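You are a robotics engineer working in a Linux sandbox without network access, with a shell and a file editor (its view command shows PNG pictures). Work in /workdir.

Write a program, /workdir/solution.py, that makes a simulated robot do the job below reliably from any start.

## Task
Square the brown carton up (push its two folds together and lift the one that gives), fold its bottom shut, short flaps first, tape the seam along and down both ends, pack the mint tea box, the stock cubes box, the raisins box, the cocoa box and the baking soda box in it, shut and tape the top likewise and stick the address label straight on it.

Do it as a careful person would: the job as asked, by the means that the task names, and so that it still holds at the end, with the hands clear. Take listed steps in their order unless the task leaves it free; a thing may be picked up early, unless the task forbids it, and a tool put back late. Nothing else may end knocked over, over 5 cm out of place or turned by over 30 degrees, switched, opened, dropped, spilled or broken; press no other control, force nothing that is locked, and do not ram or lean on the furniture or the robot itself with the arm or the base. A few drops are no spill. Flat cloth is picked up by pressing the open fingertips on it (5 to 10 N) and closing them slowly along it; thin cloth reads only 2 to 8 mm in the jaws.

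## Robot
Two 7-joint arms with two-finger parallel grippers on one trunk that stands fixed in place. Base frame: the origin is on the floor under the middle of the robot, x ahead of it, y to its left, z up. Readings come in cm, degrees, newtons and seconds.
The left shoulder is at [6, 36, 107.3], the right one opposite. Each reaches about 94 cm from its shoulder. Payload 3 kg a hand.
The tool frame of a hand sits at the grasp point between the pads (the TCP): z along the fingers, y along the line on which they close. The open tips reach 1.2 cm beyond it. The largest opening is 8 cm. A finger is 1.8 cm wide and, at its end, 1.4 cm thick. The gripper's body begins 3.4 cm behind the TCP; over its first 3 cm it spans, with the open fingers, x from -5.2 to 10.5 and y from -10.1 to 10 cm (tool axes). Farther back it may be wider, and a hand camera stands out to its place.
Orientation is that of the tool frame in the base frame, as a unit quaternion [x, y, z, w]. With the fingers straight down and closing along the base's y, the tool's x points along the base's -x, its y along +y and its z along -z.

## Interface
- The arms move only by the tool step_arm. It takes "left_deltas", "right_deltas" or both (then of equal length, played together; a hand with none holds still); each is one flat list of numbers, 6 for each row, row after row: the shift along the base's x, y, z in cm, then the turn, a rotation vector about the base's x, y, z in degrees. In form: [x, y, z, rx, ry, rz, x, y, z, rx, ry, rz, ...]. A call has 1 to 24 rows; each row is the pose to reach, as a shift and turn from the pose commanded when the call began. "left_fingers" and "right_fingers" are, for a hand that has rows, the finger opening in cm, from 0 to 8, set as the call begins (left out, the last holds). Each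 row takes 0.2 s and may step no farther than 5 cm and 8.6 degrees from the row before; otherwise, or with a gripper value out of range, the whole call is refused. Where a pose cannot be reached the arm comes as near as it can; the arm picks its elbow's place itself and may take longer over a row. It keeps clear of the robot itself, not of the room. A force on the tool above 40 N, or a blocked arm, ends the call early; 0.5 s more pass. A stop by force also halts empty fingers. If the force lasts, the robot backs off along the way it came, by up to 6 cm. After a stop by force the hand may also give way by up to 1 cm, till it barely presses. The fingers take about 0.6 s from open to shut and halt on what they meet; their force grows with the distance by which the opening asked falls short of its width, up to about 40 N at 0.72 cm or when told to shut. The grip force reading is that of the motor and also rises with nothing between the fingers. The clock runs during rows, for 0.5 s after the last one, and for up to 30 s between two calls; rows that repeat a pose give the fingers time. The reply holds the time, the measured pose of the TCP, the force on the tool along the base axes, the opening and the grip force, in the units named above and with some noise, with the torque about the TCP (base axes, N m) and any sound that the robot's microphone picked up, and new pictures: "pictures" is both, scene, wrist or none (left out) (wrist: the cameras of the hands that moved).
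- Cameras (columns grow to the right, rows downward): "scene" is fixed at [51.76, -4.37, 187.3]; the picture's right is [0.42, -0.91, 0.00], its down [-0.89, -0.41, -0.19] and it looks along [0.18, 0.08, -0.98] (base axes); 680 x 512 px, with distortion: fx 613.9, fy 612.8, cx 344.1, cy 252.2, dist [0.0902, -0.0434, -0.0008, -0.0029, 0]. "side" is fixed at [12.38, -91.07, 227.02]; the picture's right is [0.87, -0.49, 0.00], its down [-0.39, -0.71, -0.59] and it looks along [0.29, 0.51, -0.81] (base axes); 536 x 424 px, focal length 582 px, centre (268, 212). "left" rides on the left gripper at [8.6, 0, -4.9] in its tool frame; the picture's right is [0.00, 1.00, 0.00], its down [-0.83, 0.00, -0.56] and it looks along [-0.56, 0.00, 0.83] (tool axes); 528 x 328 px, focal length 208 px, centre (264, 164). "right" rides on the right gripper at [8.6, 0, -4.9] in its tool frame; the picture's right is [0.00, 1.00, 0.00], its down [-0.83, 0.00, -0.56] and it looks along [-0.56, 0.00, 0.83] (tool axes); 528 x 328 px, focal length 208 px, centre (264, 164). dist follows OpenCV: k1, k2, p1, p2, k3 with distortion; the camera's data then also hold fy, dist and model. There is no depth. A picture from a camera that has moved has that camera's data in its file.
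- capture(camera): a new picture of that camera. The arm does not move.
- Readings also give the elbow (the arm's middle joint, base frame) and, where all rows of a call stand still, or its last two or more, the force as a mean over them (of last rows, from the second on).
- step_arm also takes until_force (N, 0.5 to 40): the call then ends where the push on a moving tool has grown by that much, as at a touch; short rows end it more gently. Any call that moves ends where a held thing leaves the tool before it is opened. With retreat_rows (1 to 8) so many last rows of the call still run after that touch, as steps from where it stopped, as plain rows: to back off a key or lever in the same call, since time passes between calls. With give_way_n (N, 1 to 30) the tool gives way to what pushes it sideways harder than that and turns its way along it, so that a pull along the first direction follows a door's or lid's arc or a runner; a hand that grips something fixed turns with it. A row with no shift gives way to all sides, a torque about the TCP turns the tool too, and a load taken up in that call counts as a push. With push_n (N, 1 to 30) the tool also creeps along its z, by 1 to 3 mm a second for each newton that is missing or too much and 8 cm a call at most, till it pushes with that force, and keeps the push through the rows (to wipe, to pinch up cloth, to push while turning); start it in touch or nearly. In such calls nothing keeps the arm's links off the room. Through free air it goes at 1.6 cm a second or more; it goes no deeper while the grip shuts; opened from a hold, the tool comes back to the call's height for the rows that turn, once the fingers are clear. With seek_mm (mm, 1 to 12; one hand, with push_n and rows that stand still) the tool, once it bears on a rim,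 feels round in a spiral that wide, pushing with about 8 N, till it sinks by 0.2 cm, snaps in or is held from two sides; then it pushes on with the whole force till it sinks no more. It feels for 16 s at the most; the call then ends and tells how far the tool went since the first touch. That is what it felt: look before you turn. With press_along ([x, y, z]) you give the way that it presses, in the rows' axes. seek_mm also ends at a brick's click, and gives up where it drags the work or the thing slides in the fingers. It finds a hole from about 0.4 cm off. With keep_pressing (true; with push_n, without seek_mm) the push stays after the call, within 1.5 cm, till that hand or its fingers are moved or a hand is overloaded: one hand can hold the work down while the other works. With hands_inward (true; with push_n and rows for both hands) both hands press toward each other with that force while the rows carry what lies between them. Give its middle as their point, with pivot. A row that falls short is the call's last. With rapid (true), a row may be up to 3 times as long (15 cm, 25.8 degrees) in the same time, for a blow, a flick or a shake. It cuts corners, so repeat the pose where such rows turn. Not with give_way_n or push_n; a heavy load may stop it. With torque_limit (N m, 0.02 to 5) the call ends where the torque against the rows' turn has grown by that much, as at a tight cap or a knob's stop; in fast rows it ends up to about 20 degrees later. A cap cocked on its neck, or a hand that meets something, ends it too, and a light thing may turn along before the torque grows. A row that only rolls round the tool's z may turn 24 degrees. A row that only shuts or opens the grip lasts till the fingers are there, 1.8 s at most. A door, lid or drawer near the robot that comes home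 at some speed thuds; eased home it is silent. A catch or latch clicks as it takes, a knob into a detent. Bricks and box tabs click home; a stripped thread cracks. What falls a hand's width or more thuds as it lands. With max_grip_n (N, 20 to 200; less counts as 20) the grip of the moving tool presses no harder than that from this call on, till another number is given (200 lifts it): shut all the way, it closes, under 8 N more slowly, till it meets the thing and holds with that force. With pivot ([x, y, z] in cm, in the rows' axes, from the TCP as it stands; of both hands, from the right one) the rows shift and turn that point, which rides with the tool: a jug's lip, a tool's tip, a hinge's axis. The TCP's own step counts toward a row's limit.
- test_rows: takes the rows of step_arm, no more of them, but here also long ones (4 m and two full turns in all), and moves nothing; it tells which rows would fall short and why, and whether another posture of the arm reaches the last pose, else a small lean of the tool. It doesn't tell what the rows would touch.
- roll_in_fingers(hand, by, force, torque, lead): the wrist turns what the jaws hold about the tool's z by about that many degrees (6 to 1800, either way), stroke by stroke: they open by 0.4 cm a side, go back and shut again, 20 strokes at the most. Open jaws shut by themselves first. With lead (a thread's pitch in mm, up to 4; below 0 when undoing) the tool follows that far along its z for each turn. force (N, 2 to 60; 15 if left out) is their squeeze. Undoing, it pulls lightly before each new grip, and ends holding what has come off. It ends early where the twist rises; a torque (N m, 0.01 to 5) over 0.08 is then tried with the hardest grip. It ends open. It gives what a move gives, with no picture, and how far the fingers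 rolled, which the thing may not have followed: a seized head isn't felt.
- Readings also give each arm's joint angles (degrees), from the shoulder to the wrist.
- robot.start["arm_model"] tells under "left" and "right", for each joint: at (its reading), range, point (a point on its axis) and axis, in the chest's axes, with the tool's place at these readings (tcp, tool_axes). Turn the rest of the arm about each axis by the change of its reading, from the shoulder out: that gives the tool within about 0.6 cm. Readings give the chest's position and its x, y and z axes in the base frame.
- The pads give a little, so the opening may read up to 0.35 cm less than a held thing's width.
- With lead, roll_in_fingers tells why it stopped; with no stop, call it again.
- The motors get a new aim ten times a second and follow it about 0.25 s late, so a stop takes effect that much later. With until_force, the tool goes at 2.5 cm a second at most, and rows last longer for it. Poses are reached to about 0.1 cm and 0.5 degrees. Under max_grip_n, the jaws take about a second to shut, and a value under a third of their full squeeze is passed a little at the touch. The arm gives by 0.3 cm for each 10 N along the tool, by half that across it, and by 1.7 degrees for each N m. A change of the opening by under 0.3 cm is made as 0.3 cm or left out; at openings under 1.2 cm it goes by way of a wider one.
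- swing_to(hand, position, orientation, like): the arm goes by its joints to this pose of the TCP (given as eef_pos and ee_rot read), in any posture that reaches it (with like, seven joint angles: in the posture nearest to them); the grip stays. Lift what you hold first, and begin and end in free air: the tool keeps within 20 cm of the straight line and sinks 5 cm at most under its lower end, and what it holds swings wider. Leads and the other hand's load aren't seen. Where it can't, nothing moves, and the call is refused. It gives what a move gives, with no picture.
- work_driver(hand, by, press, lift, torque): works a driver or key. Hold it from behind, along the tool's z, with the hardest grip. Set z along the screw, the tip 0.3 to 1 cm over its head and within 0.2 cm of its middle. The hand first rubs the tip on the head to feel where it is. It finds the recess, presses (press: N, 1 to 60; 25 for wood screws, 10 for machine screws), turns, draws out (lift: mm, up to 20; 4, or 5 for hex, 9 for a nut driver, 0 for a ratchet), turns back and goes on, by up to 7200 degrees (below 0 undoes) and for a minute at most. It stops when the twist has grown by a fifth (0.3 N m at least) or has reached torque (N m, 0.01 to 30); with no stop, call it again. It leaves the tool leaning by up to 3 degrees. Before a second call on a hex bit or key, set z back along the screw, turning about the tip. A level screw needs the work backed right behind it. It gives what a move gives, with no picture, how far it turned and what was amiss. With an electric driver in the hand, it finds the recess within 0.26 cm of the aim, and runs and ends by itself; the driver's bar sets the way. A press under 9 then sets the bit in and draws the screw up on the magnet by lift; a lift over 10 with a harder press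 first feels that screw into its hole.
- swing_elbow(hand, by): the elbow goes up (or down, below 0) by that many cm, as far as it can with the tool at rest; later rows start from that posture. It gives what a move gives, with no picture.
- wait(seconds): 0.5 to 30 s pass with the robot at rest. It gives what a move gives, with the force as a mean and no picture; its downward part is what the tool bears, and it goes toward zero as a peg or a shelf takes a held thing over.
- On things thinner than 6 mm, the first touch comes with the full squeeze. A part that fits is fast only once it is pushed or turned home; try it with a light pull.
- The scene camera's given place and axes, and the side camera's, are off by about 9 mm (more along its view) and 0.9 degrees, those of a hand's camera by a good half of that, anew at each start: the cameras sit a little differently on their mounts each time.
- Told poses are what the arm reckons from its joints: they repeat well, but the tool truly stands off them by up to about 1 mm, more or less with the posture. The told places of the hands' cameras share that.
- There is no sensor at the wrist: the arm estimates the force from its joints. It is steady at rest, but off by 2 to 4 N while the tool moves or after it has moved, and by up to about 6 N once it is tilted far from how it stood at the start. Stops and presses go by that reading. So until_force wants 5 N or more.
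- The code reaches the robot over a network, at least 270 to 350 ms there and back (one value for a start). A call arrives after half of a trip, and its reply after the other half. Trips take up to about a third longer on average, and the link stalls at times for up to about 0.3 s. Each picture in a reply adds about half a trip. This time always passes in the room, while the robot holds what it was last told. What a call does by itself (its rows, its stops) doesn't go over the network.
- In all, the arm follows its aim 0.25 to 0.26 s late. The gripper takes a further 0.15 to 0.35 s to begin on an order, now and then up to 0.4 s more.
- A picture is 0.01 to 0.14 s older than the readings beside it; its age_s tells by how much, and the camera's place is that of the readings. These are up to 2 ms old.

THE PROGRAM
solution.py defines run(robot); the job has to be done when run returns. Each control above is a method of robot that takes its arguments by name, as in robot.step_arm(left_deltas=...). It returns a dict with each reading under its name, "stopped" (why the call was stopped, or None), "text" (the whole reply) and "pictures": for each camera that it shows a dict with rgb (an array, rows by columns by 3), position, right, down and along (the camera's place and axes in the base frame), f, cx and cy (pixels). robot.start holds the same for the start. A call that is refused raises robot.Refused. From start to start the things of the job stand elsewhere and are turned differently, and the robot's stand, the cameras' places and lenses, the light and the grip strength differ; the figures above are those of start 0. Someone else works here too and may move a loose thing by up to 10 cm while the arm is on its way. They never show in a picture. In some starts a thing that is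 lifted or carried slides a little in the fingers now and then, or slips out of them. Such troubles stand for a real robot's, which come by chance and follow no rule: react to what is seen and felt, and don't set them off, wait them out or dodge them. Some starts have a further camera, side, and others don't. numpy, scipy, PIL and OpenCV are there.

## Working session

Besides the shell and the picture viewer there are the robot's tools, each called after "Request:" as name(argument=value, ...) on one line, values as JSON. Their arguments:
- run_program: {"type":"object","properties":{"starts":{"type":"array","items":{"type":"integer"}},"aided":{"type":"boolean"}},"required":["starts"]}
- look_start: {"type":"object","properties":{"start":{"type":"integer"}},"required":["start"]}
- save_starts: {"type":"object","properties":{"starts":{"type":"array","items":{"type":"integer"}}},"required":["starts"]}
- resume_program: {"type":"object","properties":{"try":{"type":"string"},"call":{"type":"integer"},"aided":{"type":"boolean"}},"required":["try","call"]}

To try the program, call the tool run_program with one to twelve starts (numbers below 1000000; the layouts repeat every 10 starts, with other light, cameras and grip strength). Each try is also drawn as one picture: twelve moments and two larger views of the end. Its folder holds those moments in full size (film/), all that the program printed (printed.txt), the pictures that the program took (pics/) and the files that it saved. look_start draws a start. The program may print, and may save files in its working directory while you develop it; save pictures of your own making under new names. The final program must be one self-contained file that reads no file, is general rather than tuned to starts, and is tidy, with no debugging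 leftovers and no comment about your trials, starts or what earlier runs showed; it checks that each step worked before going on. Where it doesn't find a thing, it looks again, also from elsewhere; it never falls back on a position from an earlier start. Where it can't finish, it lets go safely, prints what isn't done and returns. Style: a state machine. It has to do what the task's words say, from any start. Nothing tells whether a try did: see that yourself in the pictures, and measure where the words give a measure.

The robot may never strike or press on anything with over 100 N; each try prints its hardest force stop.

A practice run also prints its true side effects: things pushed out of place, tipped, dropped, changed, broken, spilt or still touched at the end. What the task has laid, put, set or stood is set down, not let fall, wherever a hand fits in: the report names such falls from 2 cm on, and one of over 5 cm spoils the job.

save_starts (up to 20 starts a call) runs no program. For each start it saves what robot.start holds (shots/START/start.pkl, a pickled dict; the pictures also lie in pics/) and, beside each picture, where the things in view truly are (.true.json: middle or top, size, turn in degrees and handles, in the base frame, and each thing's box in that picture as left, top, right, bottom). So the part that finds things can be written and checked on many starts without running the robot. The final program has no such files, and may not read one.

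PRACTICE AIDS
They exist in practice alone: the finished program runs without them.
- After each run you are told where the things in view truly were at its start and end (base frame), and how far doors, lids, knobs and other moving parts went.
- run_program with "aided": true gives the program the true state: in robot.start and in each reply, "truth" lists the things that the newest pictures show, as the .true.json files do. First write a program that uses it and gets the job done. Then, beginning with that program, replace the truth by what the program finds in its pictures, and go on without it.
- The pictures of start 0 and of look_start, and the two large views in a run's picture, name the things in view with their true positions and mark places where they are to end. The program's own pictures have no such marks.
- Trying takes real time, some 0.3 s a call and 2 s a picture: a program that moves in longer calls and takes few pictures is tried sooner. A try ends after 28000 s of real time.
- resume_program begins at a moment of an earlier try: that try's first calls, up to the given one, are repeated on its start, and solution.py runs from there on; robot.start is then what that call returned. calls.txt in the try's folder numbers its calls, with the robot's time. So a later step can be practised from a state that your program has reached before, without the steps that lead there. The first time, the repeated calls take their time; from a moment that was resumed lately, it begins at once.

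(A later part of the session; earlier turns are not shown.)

```bash
cd /workdir; sed -n 430,870p src/e_job.py
```

```text
        for reaches in ((20, 20, 14, 14, 9, 9, 6), (4, 3, 3)):
            for hand in HANDS:
                centre_on_fingers([view for view in views if view.lens is self.lenses[hand]])
            self.carton.numbers, support = fit(self.carton.shape, self.carton.numbers, self.carton.spread, views, self.lenses, reaches)
        expect(support > SURE, "the views of the flat carton do not agree")
        for thing in self.things()[1:]:
            self.look_for(thing, views[:1], ["left" if thing in self.boxes else "right"], radius=27)
        self.edge = front_edge(views[0], self.things())
        self.left_limit = max(box.numbers[1] for box in self.boxes)
        aside = max(self.gun.numbers[1] + 22, -1)
        self.spot = np.array([max(63 - aside / 2, self.edge + 9.5), aside, SEAM])
        return self.make_room

    def make_room(self):
        """Moves the boxes aside that stand in the carton's way, or that the open carton would hide."""
        for _ in range(2 * len(self.boxes)):
            work = apply(level(*self.spot, TABLE), block((-16, 20), (-13, 14), (0, 20)))
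            keep_out = self.opening_room(self.opening_place()) + [work]
            hidden = self.opened_carton().solids()
            in_the_way = [box for box in self.boxes if clearance(box.solids(), keep_out) < 1 or not any(self.usable_grasps(box, False, hidden))]
            if not in_the_way:
                return self.slide_flat
            self.move_aside(max(in_the_way, key=lambda box: any(self.usable_grasps(box, False, self.obstacles(box)))), keep_out)
        raise Trouble("boxes are still in the way")

    def slide_flat(self):
        """Slides the flat carton to where both hands get at its folds."""
        place = self.opening_place()
        if np.array_equal(place, self.carton.numbers[:3]):
            return self.square_up

        def stance(numbers, height):
            return goals_of(self.flat_frame(numbers), {hand: pose((-2, 11.5 * side, height + 2.2 - 0.1 * side), axes(-Z, side * Y))
                                                       for hand, side in SIDES.items()})

        self.approach_carton(lambda: stance(self.carton.numbers, 8), opening=0)
        start = self.carton.numbers[:3]
        self.arms.move(stance(start, 1.4), step=2)
        self.arms.move(stance(start, 0), step=0.5, hold=2)
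        self.arms.move(ways_of(np.eye(4), [stance(start + share * (place - start), 0) for share in (0.25, 0.5, 0.75, 1)]), step=1, degrees=2)
        self.arms.shift(HANDS, Z * 6)
        self.carton.numbers[:3] = place
        self.look_at_carton(corner=0.1, flaps=(0.1,) * 4)
        return self.make_room

    def square_up(self):
        """Pushes the folds together, lifts the left one, bends the carton past square and lays it on a long wall."""
        self.approach_carton(lambda: goals_of(shifted(self.flat_frame(), Z * 8), on_folds(2, 0, -1.2)), opening={"left": 4, "right": 0})
        frame = self.flat_frame()

        def opened(corner):
            return on_folds(corner, max(13, level_slope(corner)), squeeze=np.interp(corner, [15, 40], [0.6, 0.1]),
                            slide=np.interp(corner, [40, 125], [0, -11]), sink=np.interp(corner, [20, 50], [0, 0.8]),
                            lean=(np.interp(corner, [50, 125], [0, 38]), np.interp(corner, [50, 125], [0, 18])))

        def laid(share):
            corner = 102 - 4 * share
            hands = on_folds(corner, level_slope(corner) * (1 - share) + 0.5 * share, 0.2, -11, 0.8 * (1 - share), (38, 18 - 10 * share))
            return {"left": shifted(hands["left"], Z * max(2.3 - hands["left"][2, 3], 0)), "right": shifted(hands["right"], -Z * 0.8 * share)}

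        gently = dict(step=1.2, degrees=4)
        self.arms.move(goals_of(shifted(frame, Z * 1.2), on_folds(2, 0, -1.2)), step=2.5)
        self.arms.move(goals_of(shifted(frame, Z * 0.1), on_folds(2, 0, -1.2)), step=0.3)
        self.arms.move(goals_of(frame, on_folds(2, 0, 0.6)), hold=2, **gently)
        self.arms.move(ways_of(frame, [on_folds(2 + slope, slope, 0.6) for slope in (0.5, 1, 2, 3, 5, 7, 9, 11, 13)]), **gently)
        self.arms.move(ways_of(frame, [opened(corner) for corner in range(18, 133, 3)]), **gently)
        self.arms.wait(12)
        self.arms.move(ways_of(frame, [opened(132) | on_folds(corner, level_slope(corner), 0.2, -11, 0.8, (38, 18)) for corner in range(126, 101, -6)]
                               + [laid(share) for share in np.linspace(0, 1, 12)[1:]]), hold=2, **gently)
        self.arms.shift(["right"], frame[:3, :3] @ [0, -4, 1], step=1.5)
        self.arms.shift(["left"], frame[:3, :3] @ [0, 2, 4], step=1.5)
        self.carton.numbers[:4] = *apply(frame, [0, -3.5, 0])[:2], self.carton.numbers[2], 90
        self.look_at_carton(corner=12)
        expect(abs(self.carton.numbers[3] - 90) < 15, "the carton is not square")
        return self.stand_up

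    def stand_up(self):
        """Takes the lying carton by a flap and stands it on its place, bottom up."""
        def grasp():
            x, y, _ = WIDE / 2 * np.array([cos(self.carton.numbers[3]), sin(self.carton.numbers[3]), 0])
            return pose((x, y + CARD / 2, 10.3), axes(-Z, X))

        self.park("left")
        self.approach_carton(lambda: {"right": self.carton.pose() @ shifted(grasp(), Z * 6)}, opening=3.5)
        lying, held = self.carton.pose(), grasp()
        self.arms.move({"right": lying @ held}, step=2)
        self.take("right", self.carton, CARD, 3.5)

        def at(x, y, height, pitch, yaw):
            return pose((x, y, height), turn(Z, yaw) @ turn(Y, pitch) @ LYING) @ held

        x, y, _ = self.spot
        near = min(x, 62)
        self.arms.shift(["right"], Z * 6, step=1.5)
        self.arms.move({"right": [at(near, y, 89, 0, 0), at(near, y, 90.5, 30, 0), at(near, y, 90.5, 60, 0), at(near, y, 89, 90, 0)]}, step=2, degrees=6)
        self.arms.move({"right": [at(near + share * (x - near), y, 88.5, 90, share * (SEAM - 90)) for share in (0.25, 0.5, 0.75, 1)]}, degrees=6)
        self.arms.move({"right": at(x, y, BOTTOM_UP - 0.05, 90, SEAM - 90)}, step=0.5, hold=2)
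        self.let_go("right")
        self.arms.shift(["right"], Z * 6)
        self.carton = Carton([*self.spot, self.carton.numbers[3], 0, 0, 0, 0], BOTTOM_UP)
        self.look_at_carton(corner=6)
        self.done("square the carton up")
        return self.fold_short_flaps

    def fold_short_flaps(self):
        """Bends both short flaps well past level and holds them there, so that they stay about level."""
        def stance(angle, back=0.0):
            hands = {}
            for hand, flap in (("right", 1), ("left", 3)):
                point, normal = flap_contact(flap, angle, np.interp(angle, [-10, 0, 45, 90, 135], [6.8, 6.2, 5.0, 3.8, 3.9]))
                leans = (leaning(flap, lean, turn(Z, 12) @ Y * SIDES[hand]) for lean in range(15, -41, -5))
                hands[hand] = self.arms.first_reached(hand, (
                    self.carton.pose() @ tip_on(R, point + back * normal, normal, 8, np.sign(R[:, 1] @ inward_of(flap))) for R in leans))
            return hands

        def hover():
            return {hand: shifted(T, Z * 5) for hand, T in stance(first, 2).items()}

        first = min(self.carton.numbers[5], self.carton.numbers[7], 0)
        self.approach_carton(hover, opening=8)
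        self.arms.move(stance(first, 2), step=2.5)
        self.arms.move(ways_of(np.eye(4), [stance(angle) for angle in [*np.arange(first, 152, 10), 156, 163]]), step=1.5, degrees=5)
        self.arms.wait(8)
        bent = all(gap(self.arms.at(hand), self.arms.aim[hand])[0] < 1 for hand in HANDS)
        self.carton.numbers[[5, 7]] = 95
        self.arms.move(ways_of(np.eye(4), [stance(angle) for angle in range(150, 79, -10)] + [hover()]), step=2, degrees=5)
        expect(bent, "a short flap is not bent far enough")
        self.look_at_carton()
        return self.fold_long_flaps

    def fold_long_flaps(self):
        """Folds both long flaps shut and holds them there, so that they stay more than half shut."""
        def stance(angle, back=0.0):
            hands = {}
            for hand, flap in (("right", 0), ("left", 2)):
                point, normal = flap_contact(flap, angle, 4.5)
                hands[hand] = self.carton.pose() @ tip_on(leaning(flap, 35, -inward_of(flap)), point + back * normal, normal, 6)
            return hands

        first = min(self.carton.numbers[4], self.carton.numbers[6], 0)
        self.approach_carton(lambda: {hand: shifted(T, Z * 7) for hand, T in stance(first, 3.6).items()}, opening=6)
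        self.arms.move(stance(first, 3.6), step=2.5)
        self.arms.move(ways_of(np.eye(4), [stance(angle) for angle in np.linspace(first, 70, 8)]), step=0.5, until_force=14)
        self.arms.move(ways_of(np.eye(4), [stance(angle) for angle in (80, 90, 95)]), step=1.5, hold=2)
        self.arms.wait(5)
        self.arms.move({hand: shifted(self.arms.aim[hand], self.carton.pose()[:3, :3] @ [0, 5 * side, 9]) for hand, side in SIDES.items()}, step=2)
        self.carton.numbers[[4, 6]] = 52
        self.look_at_carton(flaps=(15, 0.1, 15, 0.1))
        expect(min(self.carton.numbers[[4, 6]]) > 40, "the long flaps stand too far open")
        self.done("fold its top shut" if self.carton.height == UPRIGHT else "fold its bottom shut")
        return self.take_gun

    def take_gun(self):
        """Takes the tape gun deep in the fingers, after sliding it out from beside the label's feeder if need be."""
        self.bring_carton_back()
        self.park()
        self.look_at_gun()
        if self.gun_home is None:
            self.gun_home = self.gun.numbers.copy()
        for _ in range(2):
            free = self.free_place(self.gun.numbers)
            if not np.array_equal(free, self.gun.numbers):
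                self.slide_gun(free)
                self.look_at_gun()
        self.grip_gun(GUN_GRASP)
        self.arms.shift(["right"], Z * 2.5, step=1)
        return self.tape

    def tape(self):
        """Rolls the tape up the far end, along the seam and down the near end while the left hand holds the carton."""
        def gun(*place):
            return self.carton.pose() @ gun_at(self.carton.numbers[3], *place) @ held.grasp

        def roll(*places, **options):
            self.arms.move({"right": [gun(*place) for place in places]}, **options)

        def feel(*place):
            """Moves the roller toward a place until it meets the carton; returns where it is then."""
            expect(self.arms.touch("right", gun(*place), step=0.1, force=6), "the roller does not meet the carton")
            return apply(np.linalg.inv(self.carton.pose()) @ self.arms.aim["right"] @ np.linalg.inv(held.grasp), ROLLER)

        def holding(place, height, aside=0):
            R, x, y = place
            return self.carton.pose() @ tip_on(R, np.array([x, y + aside, TOP + height]), Z, 4)

        def follow_carton():
            """Notes how far the holding hand has pushed the carton."""
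            shut = np.r_[self.carton.numbers[:4], [90] * 4]
            numbers, support = fit(self.carton.shape, shut, [0.5, 1, 3, *[0.1] * 5], [self.view("left"), self.view("scene")])
            if support > LIKELY:
                self.carton.numbers[:3] = numbers[:3]

        held = self.held["right"]
        near, beside, middle = (turn(Y, -15) @ DOWN, -9, 0), (turn(X, -45) @ axes(-Z, Y), 6, 5), (turn(X, -35) @ axes(-Z, Y), 4, 0)
        self.travel({"right": shifted(gun(END + 4, -TAIL, 0), -18 * self.carton.pose()[:3, 1])}, step=3, degrees=6, like=TAPING_POSTURE)
        self.arms.lift_elbow("right")
        expect(self.follow_gun(), "the gun has slid in the fingers")
        expect(self.carton_in_place(), "the carton has been moved")
        roll((END + 4, -TAIL, 0), step=3)
        self.travel({"left": holding(near, 7)}, opening=4)
        self.arms.move({"left": holding(near, -0.5)}, step=1, hold=2)
        follow_carton()
        expect(self.follow_gun(), "the gun has slid in the fingers")

        self.arms.sounds.clear()
        roll((END + 1.75, -TAIL, 0), step=1, hold=2)
        for far in (END - 0.7, END - 1.3):
            roll((far, -TAIL, 0), step=0.3, hold=2)
            if "rip" in self.arms.sounds:
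                break
        else:
            roll((END + 4, -TAIL, 0), step=2)
            raise Trouble("the tape does not stick")
        roll((far - 0.6, 0, 0), step=0.6, hold=2)
        roll((END + 0.6, 1, 3), (END + 0.2, 2.0, 6), (END - 1, 2.2, 8), step=0.6, degrees=3, hold=2)

        self.follow_gun()
        held.grasp = shifted(held.grasp, X * (TOP + ROLLER_RADIUS - feel(END - 1, -0.5, 8)[2]))
        top = ROLLER_RADIUS - PRESS
        roll((END - 1, top, 8), (END - 7, top, 8), step=0.6, hold=2)
        self.arms.move({"left": [holding(near, 4), holding(near, 4, 18), holding(beside, 5, 12), holding(beside, 2)]})
        self.arms.lift_elbow("left")
        self.arms.move({"left": holding(beside, -0.8)}, step=0.7, hold=2)
        self.follow_gun()
        roll((END - 7, top, 8), (END - 12, top, 0), (0.3 - END, top, 0), step=0.8, degrees=2, hold=2)
        roll((-END - 0.8, 1.6, 15), (-END - 2, 0.9, 40), (-END - 2.3, -0.9, 80), step=3, degrees=6)

        self.arms.move({"left": [holding(beside, 1.5), holding(middle, 1.5), holding(middle, 0.4), holding(middle, -0.7)]}, step=1.5, hold=1)
        follow_carton()
        self.follow_gun()
        roll((-END - 0.45, -0.9, 80), (0.1 - END, -TAIL, 80), step=0.4, hold=1)
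        self.arms.sounds.clear()
        for tilt in (35, 25, 15):
            if "snap" not in self.arms.sounds:
                self.follow_gun()
                roll((-END - 0.1, -TAIL, 58), (-END - 0.2, -TAIL, tilt), step=3, degrees=6, hold=1)
        roll((-END - (3 if "snap" in self.arms.sounds else 11), -TAIL, 35), step=2)
        self.arms.move({"left": [holding(middle, 5), holding(middle, 8, 22)]}, step=3.5)
        self.carton.numbers[4:] = 90
        return self.return_gun

    def return_gun(self):
        """Lays the gun back where it was found."""
        self.gun.numbers = self.free_place(self.gun_home)
        self.set_down("right", self.gun.pose() @ self.held["right"].grasp)
        if not np.array_equal(self.gun.numbers, self.gun_home):
            self.slide_gun(self.gun_home)
        self.gun_home = None
        return self.check_tape

    def check_tape(self):
        """Looks at the seam and at both ends, and has them taped again where tape is missing."""
        views = self.look_at_carton(flaps=(15, 0.1, 15, 0.1))
        expect(min(self.carton.numbers[[4, 6]]) > 72, "the long flaps are not shut")
        self.carton.numbers[4:] = 90
        for hand, other, flap in (("left", "right", 3), ("right", "left", 1)):
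            out = -inward_of(flap)
            poses = (self.carton.pose() @ pose(Z * (TOP + 8) + out * (END + 1), leaning(flap, lean, out)) for lean in range(0, -41, -5))
            self.park(other)
            self.travel({hand: self.arms.first_reached(hand, poses)}, opening=8)
            views.append(self.view(hand))
        expect(not bare_places(self.carton, views), "tape is missing")
        self.done("tape its top" if self.carton.height == UPRIGHT else "tape its bottom")
        return self.take_label if self.carton.height == UPRIGHT else self.turn_over

    def turn_over(self):
        """Holds the carton between both hands, lifts it and rolls it over its ends."""
        self.bring_carton_back()
        self.take_carton()
        frame = self.flat_frame()
        lifts = [(0, 2), (20, 5), *[(turned, 7.5) for turned in range(45, 136, 15)], (150, 7), (165, 5), (180, 2)]
        self.arms.move(ways_of(frame, [on_long_walls(turned, 0.4, lift) for turned, lift in lifts]), step=2, degrees=5, hold=2)
        self.arms.move(goals_of(frame, on_long_walls(180, 0.4, 0)), step=0.5, hold=2)
        self.arms.move(goals_of(frame, on_long_walls(180, -4, 0.1)), step=1.5)
        self.carton = Carton([*self.carton.numbers[:3], 180 - self.carton.numbers[3], 0, 0, 0, 0], UPRIGHT)
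        self.look_at_carton()
        return self.spread_flaps

    def spread_flaps(self):
        """Bends the top flaps outward, so that the hand fits in with a box."""
        def stance(flaps, angle, back=0.0):
            hands = {}
            for hand, flap in zip(("right", "left"), flaps):
                point, normal = flap_contact(flap, angle, 5.3, face=-1)
                aside = turn(X, -12 * (flap == 3))
                leans = (aside @ leaning(flap, lean, -X if flap % 2 else -inward_of(flap)) for lean in range(20, -41, -5))
                hands[hand] = self.arms.first_reached(hand, (self.carton.pose() @ tip_on(R, point + back * normal, normal) for R in leans))
            return hands

        for flaps, last in (((0, 2), -86), ((1, 3), -42)):
            first = max(*self.carton.numbers[4:][list(flaps)], 0)
            self.approach_carton(lambda: {hand: shifted(T, Z * 6) for hand, T in stance(flaps, first, 2).items()}, opening=0)
            self.arms.move(stance(flaps, first, 2), step=2)
            self.arms.move(ways_of(np.eye(4), [stance(flaps, angle) for angle in np.linspace(first, last, 8)]), step=1.5, degrees=5)
            self.arms.wait(4)
            self.arms.move(ways_of(np.eye(4), [stance(flaps, 0.7 * last), stance(flaps, 0.45 * last, 1)]), step=1.5, degrees=5)
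            self.carton.numbers[4:][list(flaps)] = 0.58 * last
        self.look_at_carton(flaps=(12,) * 4)
        expect(np.all(self.carton.numbers[4:] < (-30, -6, -30, -6)), "the flaps do not stay open")
        self.park("right")
        return self.pack

    def pack(self):
        """Puts the next box on one of two stacks in the carton's middle, where the short flaps pass them."""
        box = self.boxes[0]
        grasp, opening = next(self.usable_grasps(box, True, self.obstacles(box)), (None, None))
        if grasp is None:
            self.move_aside(box, [])
            return self.pack
        if not self.pick(box, grasp, opening):
            return self.pack
        side = STACKS[box.name]
        own, other = (sum(packed.size[2] for packed in self.packed if STACKS[packed.name] == stack) for stack in (side, -side))
        over, wall = max(own, other) + 0.8, (WIDE - box.size[0]) / 2 + 0.25

        def place(out, height):
            yaw = 90 * side * np.sign(grasp[0, 0])
            return self.carton.pose() @ level(0, side * out, yaw, CARD - TOP + height + box.size[2] / 2) @ grasp

        self.carton.spread[3:] = 1, 4, 4, 4, 4
        self.look_for(self.carton, [self.view("scene")], ["right"])
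        self.approach_carton(lambda: {"left": place(2.8, 15)}, step=3.5, degrees=7)
        expect(self.holds("left"), f"the {box.name} box has left the fingers")
        self.arms.move({"left": place(2.8, over)}, step=2)
        self.arms.move({"left": place(wall, over)}, step=0.4)
        self.arms.move({"left": place(wall, own + 0.8)}, step=1, hold=1)
        self.arms.touch("left", place(wall, own - 1.5), step=0.2, force=6)
        expect(gap(self.arms.at("left"), place(wall, own))[0] < 1, f"the {box.name} box does not go into its place")
        self.let_go("left")
        self.arms.move({"left": [place(wall, own + 2), place(2.8, own + 6), place(2.8, 14)]}, step=2)
        self.packed.append(self.boxes.pop(0))
        if self.boxes:
            return self.pack
        self.done("pack the boxes")
        self.look_at_carton()
        return self.fold_short_flaps

    def take_label(self):
        """Pinches the end of the label that stands out from its feeder and peels it off."""
        def pinch(past, height):
            return self.label.pose() @ on_label(past, height, PINCH_PITCH)

        self.park()
        self.arms.swing("right", self.label.pose() @ on_label(-2, 14), LABEL_POSTURE)
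        self.arms.move({"right": pinch(-2, 6)}, step=2, opening=3)
        self.look_for(self.label, [self.view("right")], ["right"])
        if gap(self.arms.aim["right"], pinch(-2, 6))[0] > 1.5:
            return self.take_label
        self.arms.move({"right": [pinch(-2, 3), pinch(-1.5, 1.0), pinch(-0.5, 0.1), pinch(1.9, 0.1)]}, step=1)
        self.arms.grip("right", 1.4)
        self.arms.move({"right": pinch(1.9, 0.8)})
        self.arms.grip("right", 0)
        self.arms.move({"right": [pinch(1.9, 2), pinch(1.9, 5)]}, step=0.5)
        self.arms.move({"right": self.label.pose() @ on_label(-2, 14)}, step=1)
        self.view("right")
        return self.lay_label

    def lay_label(self):
        """Sets the label's far end on the carton, rolls the rest down and lets go."""
        self.approach_carton(lambda: {"right": self.carton.pose() @ LABEL_PLACE @ on_label(1.8, 12)})
        place = self.carton.pose() @ LABEL_PLACE
        self.arms.move({"right": [place @ on_label(*at) for at in ((4.5, 8), (4.3, 6.5), (3.2, 5), (2.6, 3.5), (2.2, 2.2))]}, step=0.5, hold=2)
        self.arms.grip("right", 2)
        self.arms.move({"right": place @ on_label(-3, 2.8)}, step=0.5)
        self.arms.move({"right": place @ on_label(-8, 8)}, step=2)
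        return self.press_label

    def press_label(self):
        """Finds the label on the carton and presses it on from end to end."""
        views = self.look_at_carton(flaps=(0.1,) * 4)
        place = self.carton.pose() @ LABEL_PLACE
        label = Label([*place[:2, 3], yaw_of(place)], place[2, 3])
        expect(locate(label, views, 8, []), "the label is not on the carton")

        def touch(x, height):
            return label.pose() @ pose((x, 0, TIP + height), DOWN)

        self.travel({"right": touch(5, 2)}, opening=3)
        for x in np.linspace(5, -5, 7):
            self.arms.move({"right": [touch(x, 1), touch(x, 0.2), touch(x, -0.5)]}, step=0.8, hold=3)
            self.arms.move({"right": touch(x, 1)}, step=0.8)
        expect(abs(wrap(label.numbers[2] - yaw_of(place))) < 8, "the label is not straight")
        self.done("stick the label on")
        return None

    # The machine

    def done(self, step):
        self.steps = [other for other in self.steps if other != step]

    def clear_hands(self):
        """Puts back what the hands hold and takes them away from the work."""
        self.arms.aim = {hand: self.arms.at(hand) for hand in HANDS}
        for hand in HANDS:
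            if hand not in self.held and self.held:
                self.park(hand)
        for hand, held in list(self.held.items()):
            if self.holds(hand):
                self.set_down(hand, held.thing.pose() @ held.grasp)
            else:
                self.let_go(hand)
        self.park()

    def state_after_trouble(self, state):
        """Looks at how the carton stands now and returns the state to go on with."""
        if state in (self.survey, self.make_room, self.pack):
            return state
        self.look_at_carton(corner=12, flaps=(20,) * 4)
        if not self.carton.height:
            return self.stand_up if abs(self.carton.numbers[3] - 90) < 15 else self.make_room
        if state in (self.fold_long_flaps, self.take_gun, self.tape, self.return_gun, self.check_tape):
            shut = self.carton.numbers[[4, 6]]
            return self.take_gun if min(shut) > 40 else self.fold_long_flaps if max(shut) > 20 else self.fold_short_flaps
        return state

    def run(self, state=None):
        state, troubles, visits = state or self.survey, collections.Counter(), collections.Counter()
        try:
            while state:
                visits[state.__name__] += 1
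                expect(visits[state.__name__] < VISITS, f"{state.__name__} does not come to an end")
                try:
                    state = state()
                except Trouble as trouble:
                    print(f"{state.__name__}: {trouble}")
                    troubles[state.__name__] += 1
                    self.clear_hands()
                    expect(troubles[state.__name__] < TRIES, "too many tries")
                    state = self.state_after_trouble(state)
            self.clear_hands()
        except Trouble as trouble:
            print(f"Giving up: {trouble}")
        print(f"Not done: {'; '.join(self.steps)}" if self.steps else "The carton is packed, taped and labelled.")


def run(robot):
    Job(robot).run()
```

```bash
cd /workdir; cat src/a_head.py src/b_shapes.py src/c_arms.py
```

```text
"""Makes up a carton, packs it, tapes it and labels it with a two-armed robot.

Lengths are in cm, angles in degrees and forces in N; poses are 4 x 4 matrices in the base frame.
The file holds, in this order: geometry, the shapes of the things, the arms, vision, and the job as a state machine.
"""
import collections
import dataclasses
import itertools
import re

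import cv2
import numpy as np
from scipy.optimize import nnls
from scipy.spatial.transform import Rotation

# ---------------------------------------------------------------------------------------------------------- geometry

X, Y, Z = np.eye(3)


def unit(v):
    return np.asarray(v, float) / np.linalg.norm(v)


def turn(axis, degrees):
    return cv2.Rodrigues(unit(axis) * np.radians(degrees))[0]


def rotvec(R):
    return np.degrees(Rotation.from_matrix(R).as_rotvec())


def axes(z, x):
    """The rotation with this z axis and with its x axis as near to x as can be."""
    z = unit(z)
    x = unit(x - np.dot(x, z) * z)
    return np.column_stack([x, np.cross(z, x), z])


def pose(p=(0, 0, 0), R=np.eye(3)):
    T = np.eye(4)
    T[:3, :3], T[:3, 3] = R, p
    return T


def level(x, y, yaw, z):
    return pose((x, y, z), turn(Z, yaw))


def yaw_of(T):
    return np.degrees(np.arctan2(T[1, 0], T[0, 0]))


def apply(T, points):
    return np.asarray(points, float) @ T[:3, :3].T + T[:3, 3]


def shifted(T, by):
    return pose(T[:3, 3] + by, T[:3, :3])


def gap(A, B):
    """The distance and the angle between two poses."""
    return np.linalg.norm(B[:3, 3] - A[:3, 3]), np.linalg.norm(rotvec(B[:3, :3] @ A[:3, :3].T))


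def blend(A, B, share):
    swing = cv2.Rodrigues(np.radians(share * rotvec(B[:3, :3] @ A[:3, :3].T)))[0]
    return pose(A[:3, 3] + share * (B[:3, 3] - A[:3, 3]), swing @ A[:3, :3])


def sin(degrees):
    return np.sin(np.radians(degrees))


def cos(degrees):
    return np.cos(np.radians(degrees))


def wrap(angle, period=360):
    return (angle + period / 2) % period - period / 2


def block(xs, ys, zs):
    return np.array(list(itertools.product(xs, ys, zs)), float)


def distance(a, b):
    """The distance between two convex solids, each given by its corners; 0 where they overlap."""
    middle, weight = a.mean(axis=0), 300.0
    sums = weight * np.repeat(np.eye(2), [len(a), len(b)], axis=1)
    return nnls(np.vstack([np.vstack([a - middle, middle - b]).T, sums]), [0, 0, 0, weight, weight], maxiter=2000)[1]


def clearance(solids, others):
    return min((distance(a, b) for a in solids for b in others), default=np.inf)


DOWN = axes(-Z, -X)

# ------------------------------------------------------------------------------------------------------------ shapes
# A shape is a list of convex parts, each given by its corners and its tint.

TABLE = 74.0
LONG, WIDE, HIGH, FLAP, CARD = 22.0, 15.0, 10.1, 7.6, 0.35
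LONG_HINGE, SHORT_HINGE = HIGH / 2, HIGH / 2 - 0.3
TOP = LONG_HINGE + CARD / 2
BOTTOM_UP, UPRIGHT = TABLE + LONG_HINGE + FLAP, TABLE + TOP
BOXES = {"mint tea": (7.0, 5.5, 4.0), "stock cubes": (7.2, 4.8, 2.6), "raisins": (6.8, 4.6, 3.2),
         "cocoa": (7.0, 5.0, 4.0), "baking soda": (6.6, 4.6, 3.0)}
HUES = {"mint tea": 134, "stock cubes": 49, "raisins": -77, "cocoa": 17, "baking soda": -138,
        "card": 35, "roll": 28, "handle": 139}
PALE = ("mint tea", "raisins", "baking soda")
GUN_HEIGHT, ROLL, ROLL_RADIUS = 76.9, np.array([13.0, 2.6, 0]), 5.45
ROLLER, ROLLER_RADIUS = np.array([23.5, -3.3, 0]), 1.25
LABEL_HEIGHT, LABEL_LONG, LABEL_WIDE = 81.5, 11.4, 7.6
LYING = axes(-X, -Y)
TIP, FINGER = 1.25, 1.45


class Thing:
    """Something on the table. Its numbers begin with x, y and yaw; turns are the yaws to try when it is searched for."""
    turns = range(-45, 46, 5)

    def __init__(self, name, numbers, height):
        self.name, self.numbers, self.height = name, np.array(numbers, float), height
        self.spread = np.array([2.0, 2.0, 8.0])

    def pose(self, numbers=None):
        return level(*(self.numbers if numbers is None else numbers)[:3], self.height)

    def shape(self, numbers=None):
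        numbers = self.numbers if numbers is None else numbers
        return placed(self.pose(numbers), self.parts(numbers))

    def solids(self, numbers=None):
        return solids_of(self.shape(numbers))


class Carton(Thing):
    """x runs along the seam and z through the tube. After the yaw come the angle at a corner and those of the four
    flaps at the z end: long, short, long, short from -y on. Without a height it lies on a long wall."""

    def __init__(self, numbers, height=None):
        super().__init__("carton", numbers, height)
        self.spread = np.array([3.0, 3.0, 5.0, 0.1, 0.1, 0.1, 0.1, 0.1])

    def pose(self, numbers=None):
        x, y, yaw, corner = (self.numbers if numbers is None else numbers)[:4]
        if self.height:
            return level(x, y, yaw, self.height)
        return pose((x, y, TABLE + CARD + WIDE / 2 * sin(corner)), turn(Z, yaw) @ LYING)

    def parts(self, numbers):
        side = WIDE * np.array([cos(numbers[3]), sin(numbers[3]), 0])
        corners = np.array([0 * X, LONG * X, LONG * X + side, side]) - (LONG * X + side) / 2
        parts = []
        for k, (length, hinge) in enumerate(2 * [(LONG, LONG_HINGE), (WIDE, SHORT_HINGE)]):
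            along = unit(corners[(k + 1) % 4] - corners[k])
            inward = np.cross(Z, along)
            middle = corners[k] + along * length / 2 - inward * CARD / 2
            parts.append(middle + centred(length, CARD, 2 * hinge) @ [along, inward, Z])
            for up, angle in ((Z, numbers[4 + k]), (-Z, 90 if self.height == UPRIGHT else 0)):
                frame = [along, inward * cos(angle) - up * sin(angle), up * cos(angle) + inward * sin(angle)]
                parts.append(middle + up * hinge + (centred(length - 0.6, CARD, FLAP) + Z * FLAP / 2) @ frame)
        return [(part, "card") for part in parts]


class Box(Thing):
    turns = range(0, 180, 12)

    def __init__(self, name, numbers):
        self.size = np.array(BOXES[name])
        super().__init__(name, numbers, TABLE + self.size[2] / 2)

    def parts(self, _):
        return [(centred(*self.size), self.name)]


class Gun(Thing):
    """The tape gun round the middle of its handle, x toward the roller."""

    def __init__(self, numbers):
        super().__init__("tape gun", numbers, GUN_HEIGHT)

    def parts(self, _=None):
        rim = [ROLL + ROLL_RADIUS * np.array([cos(a), sin(a), 0]) + z * Z for a in range(0, 360, 12) for z in (-2.4, 2.4)]
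        handle = [np.vstack([block(long, (-1.1, 1.1), (-1, 1)), block(long, (-0.45, 0.45), (-1.6, 1.6))]) for long in ((-5.3, -1), (-1, 6.9))]
        butt = block((-5.9,), (-0.45, 0.45), (-1, 1))
        return [(np.array(rim), "roll"), (np.vstack([handle[0], butt]), "handle"), (handle[1], "handle")]

    def solids(self, numbers=None):
        head = block((17, 24.8), (-4.6, 2), (-2.9, 2.9))
        return super().solids(numbers) + [apply(self.pose(numbers), head)]


class Label(Thing):
    """The label on its feeder, x along it and away from the end that stands out."""

    def __init__(self, numbers, height=LABEL_HEIGHT):
        super().__init__("label", numbers, height)

    def parts(self, _=None):
        return [(block((-LABEL_LONG / 2, LABEL_LONG / 2), (-LABEL_WIDE / 2, LABEL_WIDE / 2), (0,)), "white")]

    def solids(self, numbers=None):
        return [apply(self.pose(numbers), block((-3.3, 8.5), (-6, 6), (-7.5, 0)))]


def placed(T, shape):
    return [(apply(T, corners), tint) for corners, tint in shape]


def centred(*size):
    return block(*[(-side / 2, side / 2) for side in size])


def hand_solids(opening):
    """The fingers, the body, the block on its back, the camera and the wrist, in the tool frame."""
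    fingers = [np.vstack([block((-0.95, 0.95), (s * opening / 2, s * (opening / 2 + FINGER)), (TIP,)),
                          block((-1.1, 1.1), (s * opening / 2, s * (opening / 2 + 2.7)), (-3.4,))]) for s in (-1, 1)]
    body = np.vstack([block((-2.0, 2.0), (-10.2, 10.2), (-3.4,)), block((-3.0, 3.0), (-10.2, 10.2), (-11.0,))])
    return fingers + [body, block((-5.2, -2.6), (-1.7, 1.7), (-4.5, -8.3)),
                      block((7.9, 10.7), (-1.5, 1.5), (-4.8, -8.2)), block((-5, 5), (-5, 5), (-12, -26))]


def solids_of(shape):
    return [corners for corners, _ in shape]


def hand_at(opening, *poses):
    """The room that a hand takes up at a pose, or on a straight way through several."""
    return [np.vstack([apply(T, solid) for T in poses]) for solid in hand_solids(opening)]


def tip_on(R, point, normal, opening=0.0, finger=0):
    """The pose at which the fingertips, or the one on this side of the tool's y, touch a plane at a point."""
    facing = np.clip(5 * R.T @ normal, -1, 1)
    middle, half = (finger * (opening + FINGER) / 2, FINGER / 2) if finger else (0, opening / 2 + FINGER)
    return pose(point - R @ [-0.95 * facing[0], middle - half * facing[1], TIP], R)


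# -------------------------------------------------------------------------------------------------------------- arms

HANDS = ("left", "right")
SIDES = {"left": 1, "right": -1}
CAMERA = pose([8.6, 0, -4.9], axes([-0.5636, 0, 0.826], Y))
POSTURES = [[0, 15, 0, 110, 0, 35, roll] for roll in (-45, 60, -150)]


class Trouble(Exception):
    """A step did not work out."""


def expect(condition, complaint):
    if not condition:
        raise Trouble(complaint)


def view_pose(target, azimuth, elevation, away):
    """The hand's pose from which its camera looks at the target."""
    out = turn(Z, azimuth) @ turn(Y, -elevation) @ X
    return pose(target + away * out, axes(-out, np.cross(out, Z))) @ np.linalg.inv(CAMERA)


class Kinematics:
    """One arm's forward and inverse kinematics, from the robot's own description."""

    def __init__(self, model, chest):
        self.zero = np.radians(model["at"])
        self.low, self.high = (np.radians(model["range"]) + np.radians([3, -3])).T
        self.rolls = np.array(model["range"][6]) + (8, -8)
        self.low[[3, 6]], self.high[[1, 6]] = (np.radians(36), -np.inf), (np.radians(88), np.inf)
        self.points = apply(chest, model["point"])
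        self.axes = np.array([unit(chest[:3, :3] @ axis) for axis in model["axis"]])
        self.tool = chest @ pose(model["tcp"], axes(model["tool_axes"][2], np.array(model["tool_axes"][0])))

    def chain(self, q):
        R, p = np.eye(3), np.zeros(3)
        points, directions = np.empty((7, 3)), np.empty((7, 3))
        for k in range(7):
            points[k], directions[k] = R @ self.points[k] + p, R @ self.axes[k]
            R = R @ cv2.Rodrigues(self.axes[k] * (q[k] - self.zero[k]))[0]
            p = points[k] - R @ self.points[k]
        return pose(p, R) @ self.tool, points, directions

    def solve(self, T, seed):
        """Joint angles near the seed that reach T, or None."""
        q = np.radians(seed)
        for _ in range(40):
            q = np.clip(q, self.low, self.high)
            now, points, directions = self.chain(q)
            error = np.r_[(T[:3, 3] - now[:3, 3]) / 30, cv2.Rodrigues(T[:3, :3] @ now[:3, :3].T)[0][:, 0]]
            if np.linalg.norm(error) < 2e-3:
                return np.degrees(q) if self.rolls[0] < np.degrees(q[6]) < self.rolls[1] else None
            J = np.vstack([np.cross(directions, now[:3, 3] - points).T / 30, directions.T])
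            for _ in range(2):
                step = J.T @ np.linalg.solve(J @ J.T + 1e-3 * np.eye(6), error)
                J[:, ((q <= self.low) & (step < 0)) | ((q >= self.high) & (step > 0))] = 0
            q = q + step * min(1, 0.4 / max(np.abs(step).max(), 1e-9))
        return None

    def follow(self, way, q):
        """The joint angles after a way through these poses, or None."""
        for T in way:
            before, q = q, self.solve(T, q)
            if q is None or np.abs(q - before).max() > 70:
                return None
        return q

    def posture(self, T):
        return next((q for q in (self.solve(T, seed) for seed in POSTURES) if q is not None), None)


class Arms:
    """Moves both arms by absolute poses and keeps their last readings."""

    def __init__(self, robot):
        self.robot, self.reply = robot, robot.start
        chest = pose(self.reply["chest position"], np.array(self.reply["chest axes"]).T)
        self.kinematics = {hand: Kinematics(self.reply["arm_model"][hand], chest) for hand in HANDS}
        self.aim = {hand: self.at(hand) for hand in HANDS}
        self.load = {hand: [] for hand in HANDS}
        self.sounds = []

    def read(self, hand, what):
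        return np.array(self.reply[f"{hand}_{what}"], float)

    def at(self, hand):
        return pose(self.read(hand, "eef_pos"), Rotation.from_quat(self.read(hand, "ee_rot")).as_matrix())

    def reaches(self, hand, *poses):
        return all(self.kinematics[hand].posture(T) is not None for T in poses)

    def first_reached(self, hand, poses):
        """The first of the poses that the hand reaches with room to spare."""
        T = next((T for T in poses if self.reaches(hand, T, shifted(T, HOVER * Z + X))), None)
        expect(T is not None, f"the {hand} arm does not reach that far")
        return T

    def solids(self, forearms):
        solids = []
        for hand in HANDS:
            solids += self.room(hand, self.at(hand))
            if forearms:
                joint = block((-7, 7), (-7, 7), (-5, 5))
                solids.append(np.vstack([joint + self.read(hand, "elbow"), joint + apply(self.at(hand), -22 * Z)]))
        return solids

    def call(self, control, **arguments):
        """Runs a control and returns why it ended early, if it did."""
        try:
            self.reply = getattr(self.robot, control)(**arguments)
        except self.robot.Refused as refusal:
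            return f"refused: {refusal}"
        self.sounds += re.findall(r"\w+", " ".join(re.findall(r"heard:(.*)", self.reply["text"])))
        return self.reply["stopped"] or ("out of reach" if "out of reach" in self.reply["text"] else None)

    def wait(self, seconds):
        self.call("wait", seconds=seconds)

    def lift_elbow(self, hand):
        self.move({hand: self.aim[hand]})
        if self.call("swing_elbow", hand=hand, by=25):
            self.aim[hand] = self.at(hand)

    def rows(self, ways, step, degrees):
        """The hands' ways cut into short steps, each hand reaching its n-th pose when the other does."""
        ways = {hand: [self.aim[hand], *np.reshape(way, (-1, 4, 4))] for hand, way in ways.items()}
        rows = []
        for k in range(max(map(len, ways.values())) - 1):
            legs = {hand: (way[min(k, len(way) - 1)], way[min(k + 1, len(way) - 1)]) for hand, way in ways.items()}
            count = int(np.ceil(max(np.max(np.divide(gap(*leg), (step, degrees))) for leg in legs.values()) - 1e-3))
            rows += [{hand: blend(*leg, (n + 1) / count) for hand, leg in legs.items()} for n in range(count)]
        return rows or [{hand: way[-1] for hand, way in ways.items()}]

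    def apart(self, ways):
        """Whether the hands and their loads keep clear of each other on these ways."""
        return all(clearance(*(self.room(hand, row.get(hand, self.aim[hand])) for hand in HANDS)) > 1
                   for row in self.rows(ways, step=5, degrees=15))

    def clears(self, hand, way, obstacles):
        """Whether the hand and its load keep clear of the obstacles from the first pose of this way to the last."""
        return all(clearance(self.room(hand, blend(A, B, share)), obstacles) > 1.2
                   for A, B in zip(way, way[1:]) for share in (0, 1 / 3, 2 / 3, 1))

    def room(self, hand, T):
        return [apply(T, solid) for solid in hand_solids(float(self.read(hand, "opening"))) + self.load[hand]]

    def attempt(self, ways, step=4.5, degrees=8.0, hold=0, opening=None, **options):
        """Takes the hands through their poses and holds the last; returns why that ended early, if it did."""
        rows = self.rows(ways, step, degrees)
        rows += rows[-1:] * hold
        for first in range(0, len(rows), 24):
            part = rows[first:first + 24]
            for hand, aim in ((hand, self.aim[hand]) for hand in ways):
                options[f"{hand}_deltas"] = [float(number) for row in part for number in (
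                    *(row[hand][:3, 3] - aim[:3, 3]), *rotvec(row[hand][:3, :3] @ aim[:3, :3].T))]
                if opening is not None:
                    options[f"{hand}_fingers"] = float(opening[hand] if isinstance(opening, dict) else opening)
            stop = self.call("step_arm", **options)
            self.aim.update({hand: self.at(hand) for hand in HANDS} if stop else part[-1])
            if stop:
                return stop
        return None

    def move(self, ways, **options):
        stop = self.attempt(ways, **options)
        expect(not stop, f"a move ended early: {stop}")

    def touch(self, hand, goal, step, force):
        """Goes straight toward the goal until the push on the hand grows by this force; returns whether it did."""
        start = self.aim[hand]
        stop = self.attempt({hand: goal}, step=step, until_force=force)
        expect(not stop or "as was asked" in stop, f"a move ended early: {stop}")
        if stop:
            way, gone = (T[:3, 3] - start[:3, 3] for T in (goal, self.at(hand)))
            self.aim[hand] = blend(start, goal, gone @ way / (way @ way))
        return bool(stop)

    def shift(self, hands, by, **options):
        self.move({hand: shifted(self.aim[hand], by) for hand in hands}, **options)

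    def grip(self, hand, opening):
        """Sets the fingers and returns the opening at which they end."""
        self.move({hand: self.aim[hand]}, opening=opening, hold=3)
        return float(self.read(hand, "opening"))

    def raised(self, hand, T, floor):
        lowest = np.vstack(self.room(hand, T))[:, 2].min()
        return shifted(T, Z * max(floor - lowest, 0))

    def route(self, hand, goal, floor, like):
        """A way to the goal that stays above the floor's height and that the arm can follow, or None."""
        start = self.aim[hand]
        tilt = np.cross(start[:3, 2], goal[:3, 2]) + 1e-9 * X
        lean = np.degrees(np.arctan2(np.linalg.norm(tilt), start[:3, 2] @ goal[:3, 2]))
        roll = rotvec((turn(tilt, lean) @ start[:3, :3]).T @ goal[:3, :3])[2]
        for by in (roll, roll - 360 * np.sign(roll)):
            shares = np.linspace(0, 1, 2 + int(max(np.hypot(by, lean) / 23, gap(start, goal)[0] / 13)))
            way = [self.raised(hand, pose(blend(start, goal, s)[:3, 3], turn(tilt, s * lean) @ start[:3, :3] @ turn(Z, s * by)), floor)
                   for s in shares] + [goal]
            end = self.kinematics[hand].follow(way, self.read(hand, "joint angles"))
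            if end is not None and (like is None or np.abs(end - like)[4:].max() < 100):
                return way
        return None

    def travel(self, goals, floor, opening=None, like=None, **options):
        """Takes hands up over the floor's height, across and down to their goals: together, or else one at a time."""
        like = {hand: None for hand in goals} | (like or {})
        for hand in HANDS:
            if np.max(np.divide(gap(self.aim[hand], self.at(hand)), (0.35, 2))) > 1:
                self.aim[hand] = self.at(hand)
        ways = {hand: self.route(hand, goal, floor, like[hand]) for hand, goal in goals.items()}
        if all(ways.values()) and self.apart(ways) and self.follow(ways, opening=opening, **options):
            return
        up = {hand: self.raised(hand, self.aim[hand], floor) for hand in HANDS}
        self.follow({hand: [T, shifted(T, SIDES[hand] * Y * max(32 - SIDES[hand] * T[1, 3], 0))] for hand, T in up.items()}, **options)
        for hand, goal in goals.items():
            way = self.route(hand, goal, floor, like[hand])
            if not (way and self.follow({hand: way}, opening=opening, **options)):
                self.follow({hand: self.raised(hand, self.aim[hand], floor + 5)}, opening=opening, **options)
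                self.swing(hand, self.raised(hand, shifted(goal, SIDES[hand] * Y * 8), floor + 5), like[hand])
                self.move({hand: [self.raised(hand, goal, floor), goal]}, **options)

    def follow(self, ways, **options):
        """Whether the hands got through their ways; only the arms' own limits may keep them from it."""
        stop = self.attempt(ways, **options)
        expect(not stop or re.search("reach|near", stop), f"a move ended early: {stop}")
        return not stop

    def swing(self, hand, goal, like):
        like = self.kinematics[hand].posture(goal) if like is None else like
        expect(like is not None, f"the {hand} arm does not reach that far")
        stop = self.call("swing_to", hand=hand, position=goal[:3, 3].tolist(), like=[float(angle) for angle in like],
                         orientation=Rotation.from_matrix(goal[:3, :3]).as_quat().tolist())
        self.aim[hand] = self.at(hand) if stop else goal
        expect(not stop, f"a swing ended early: {stop}")
```

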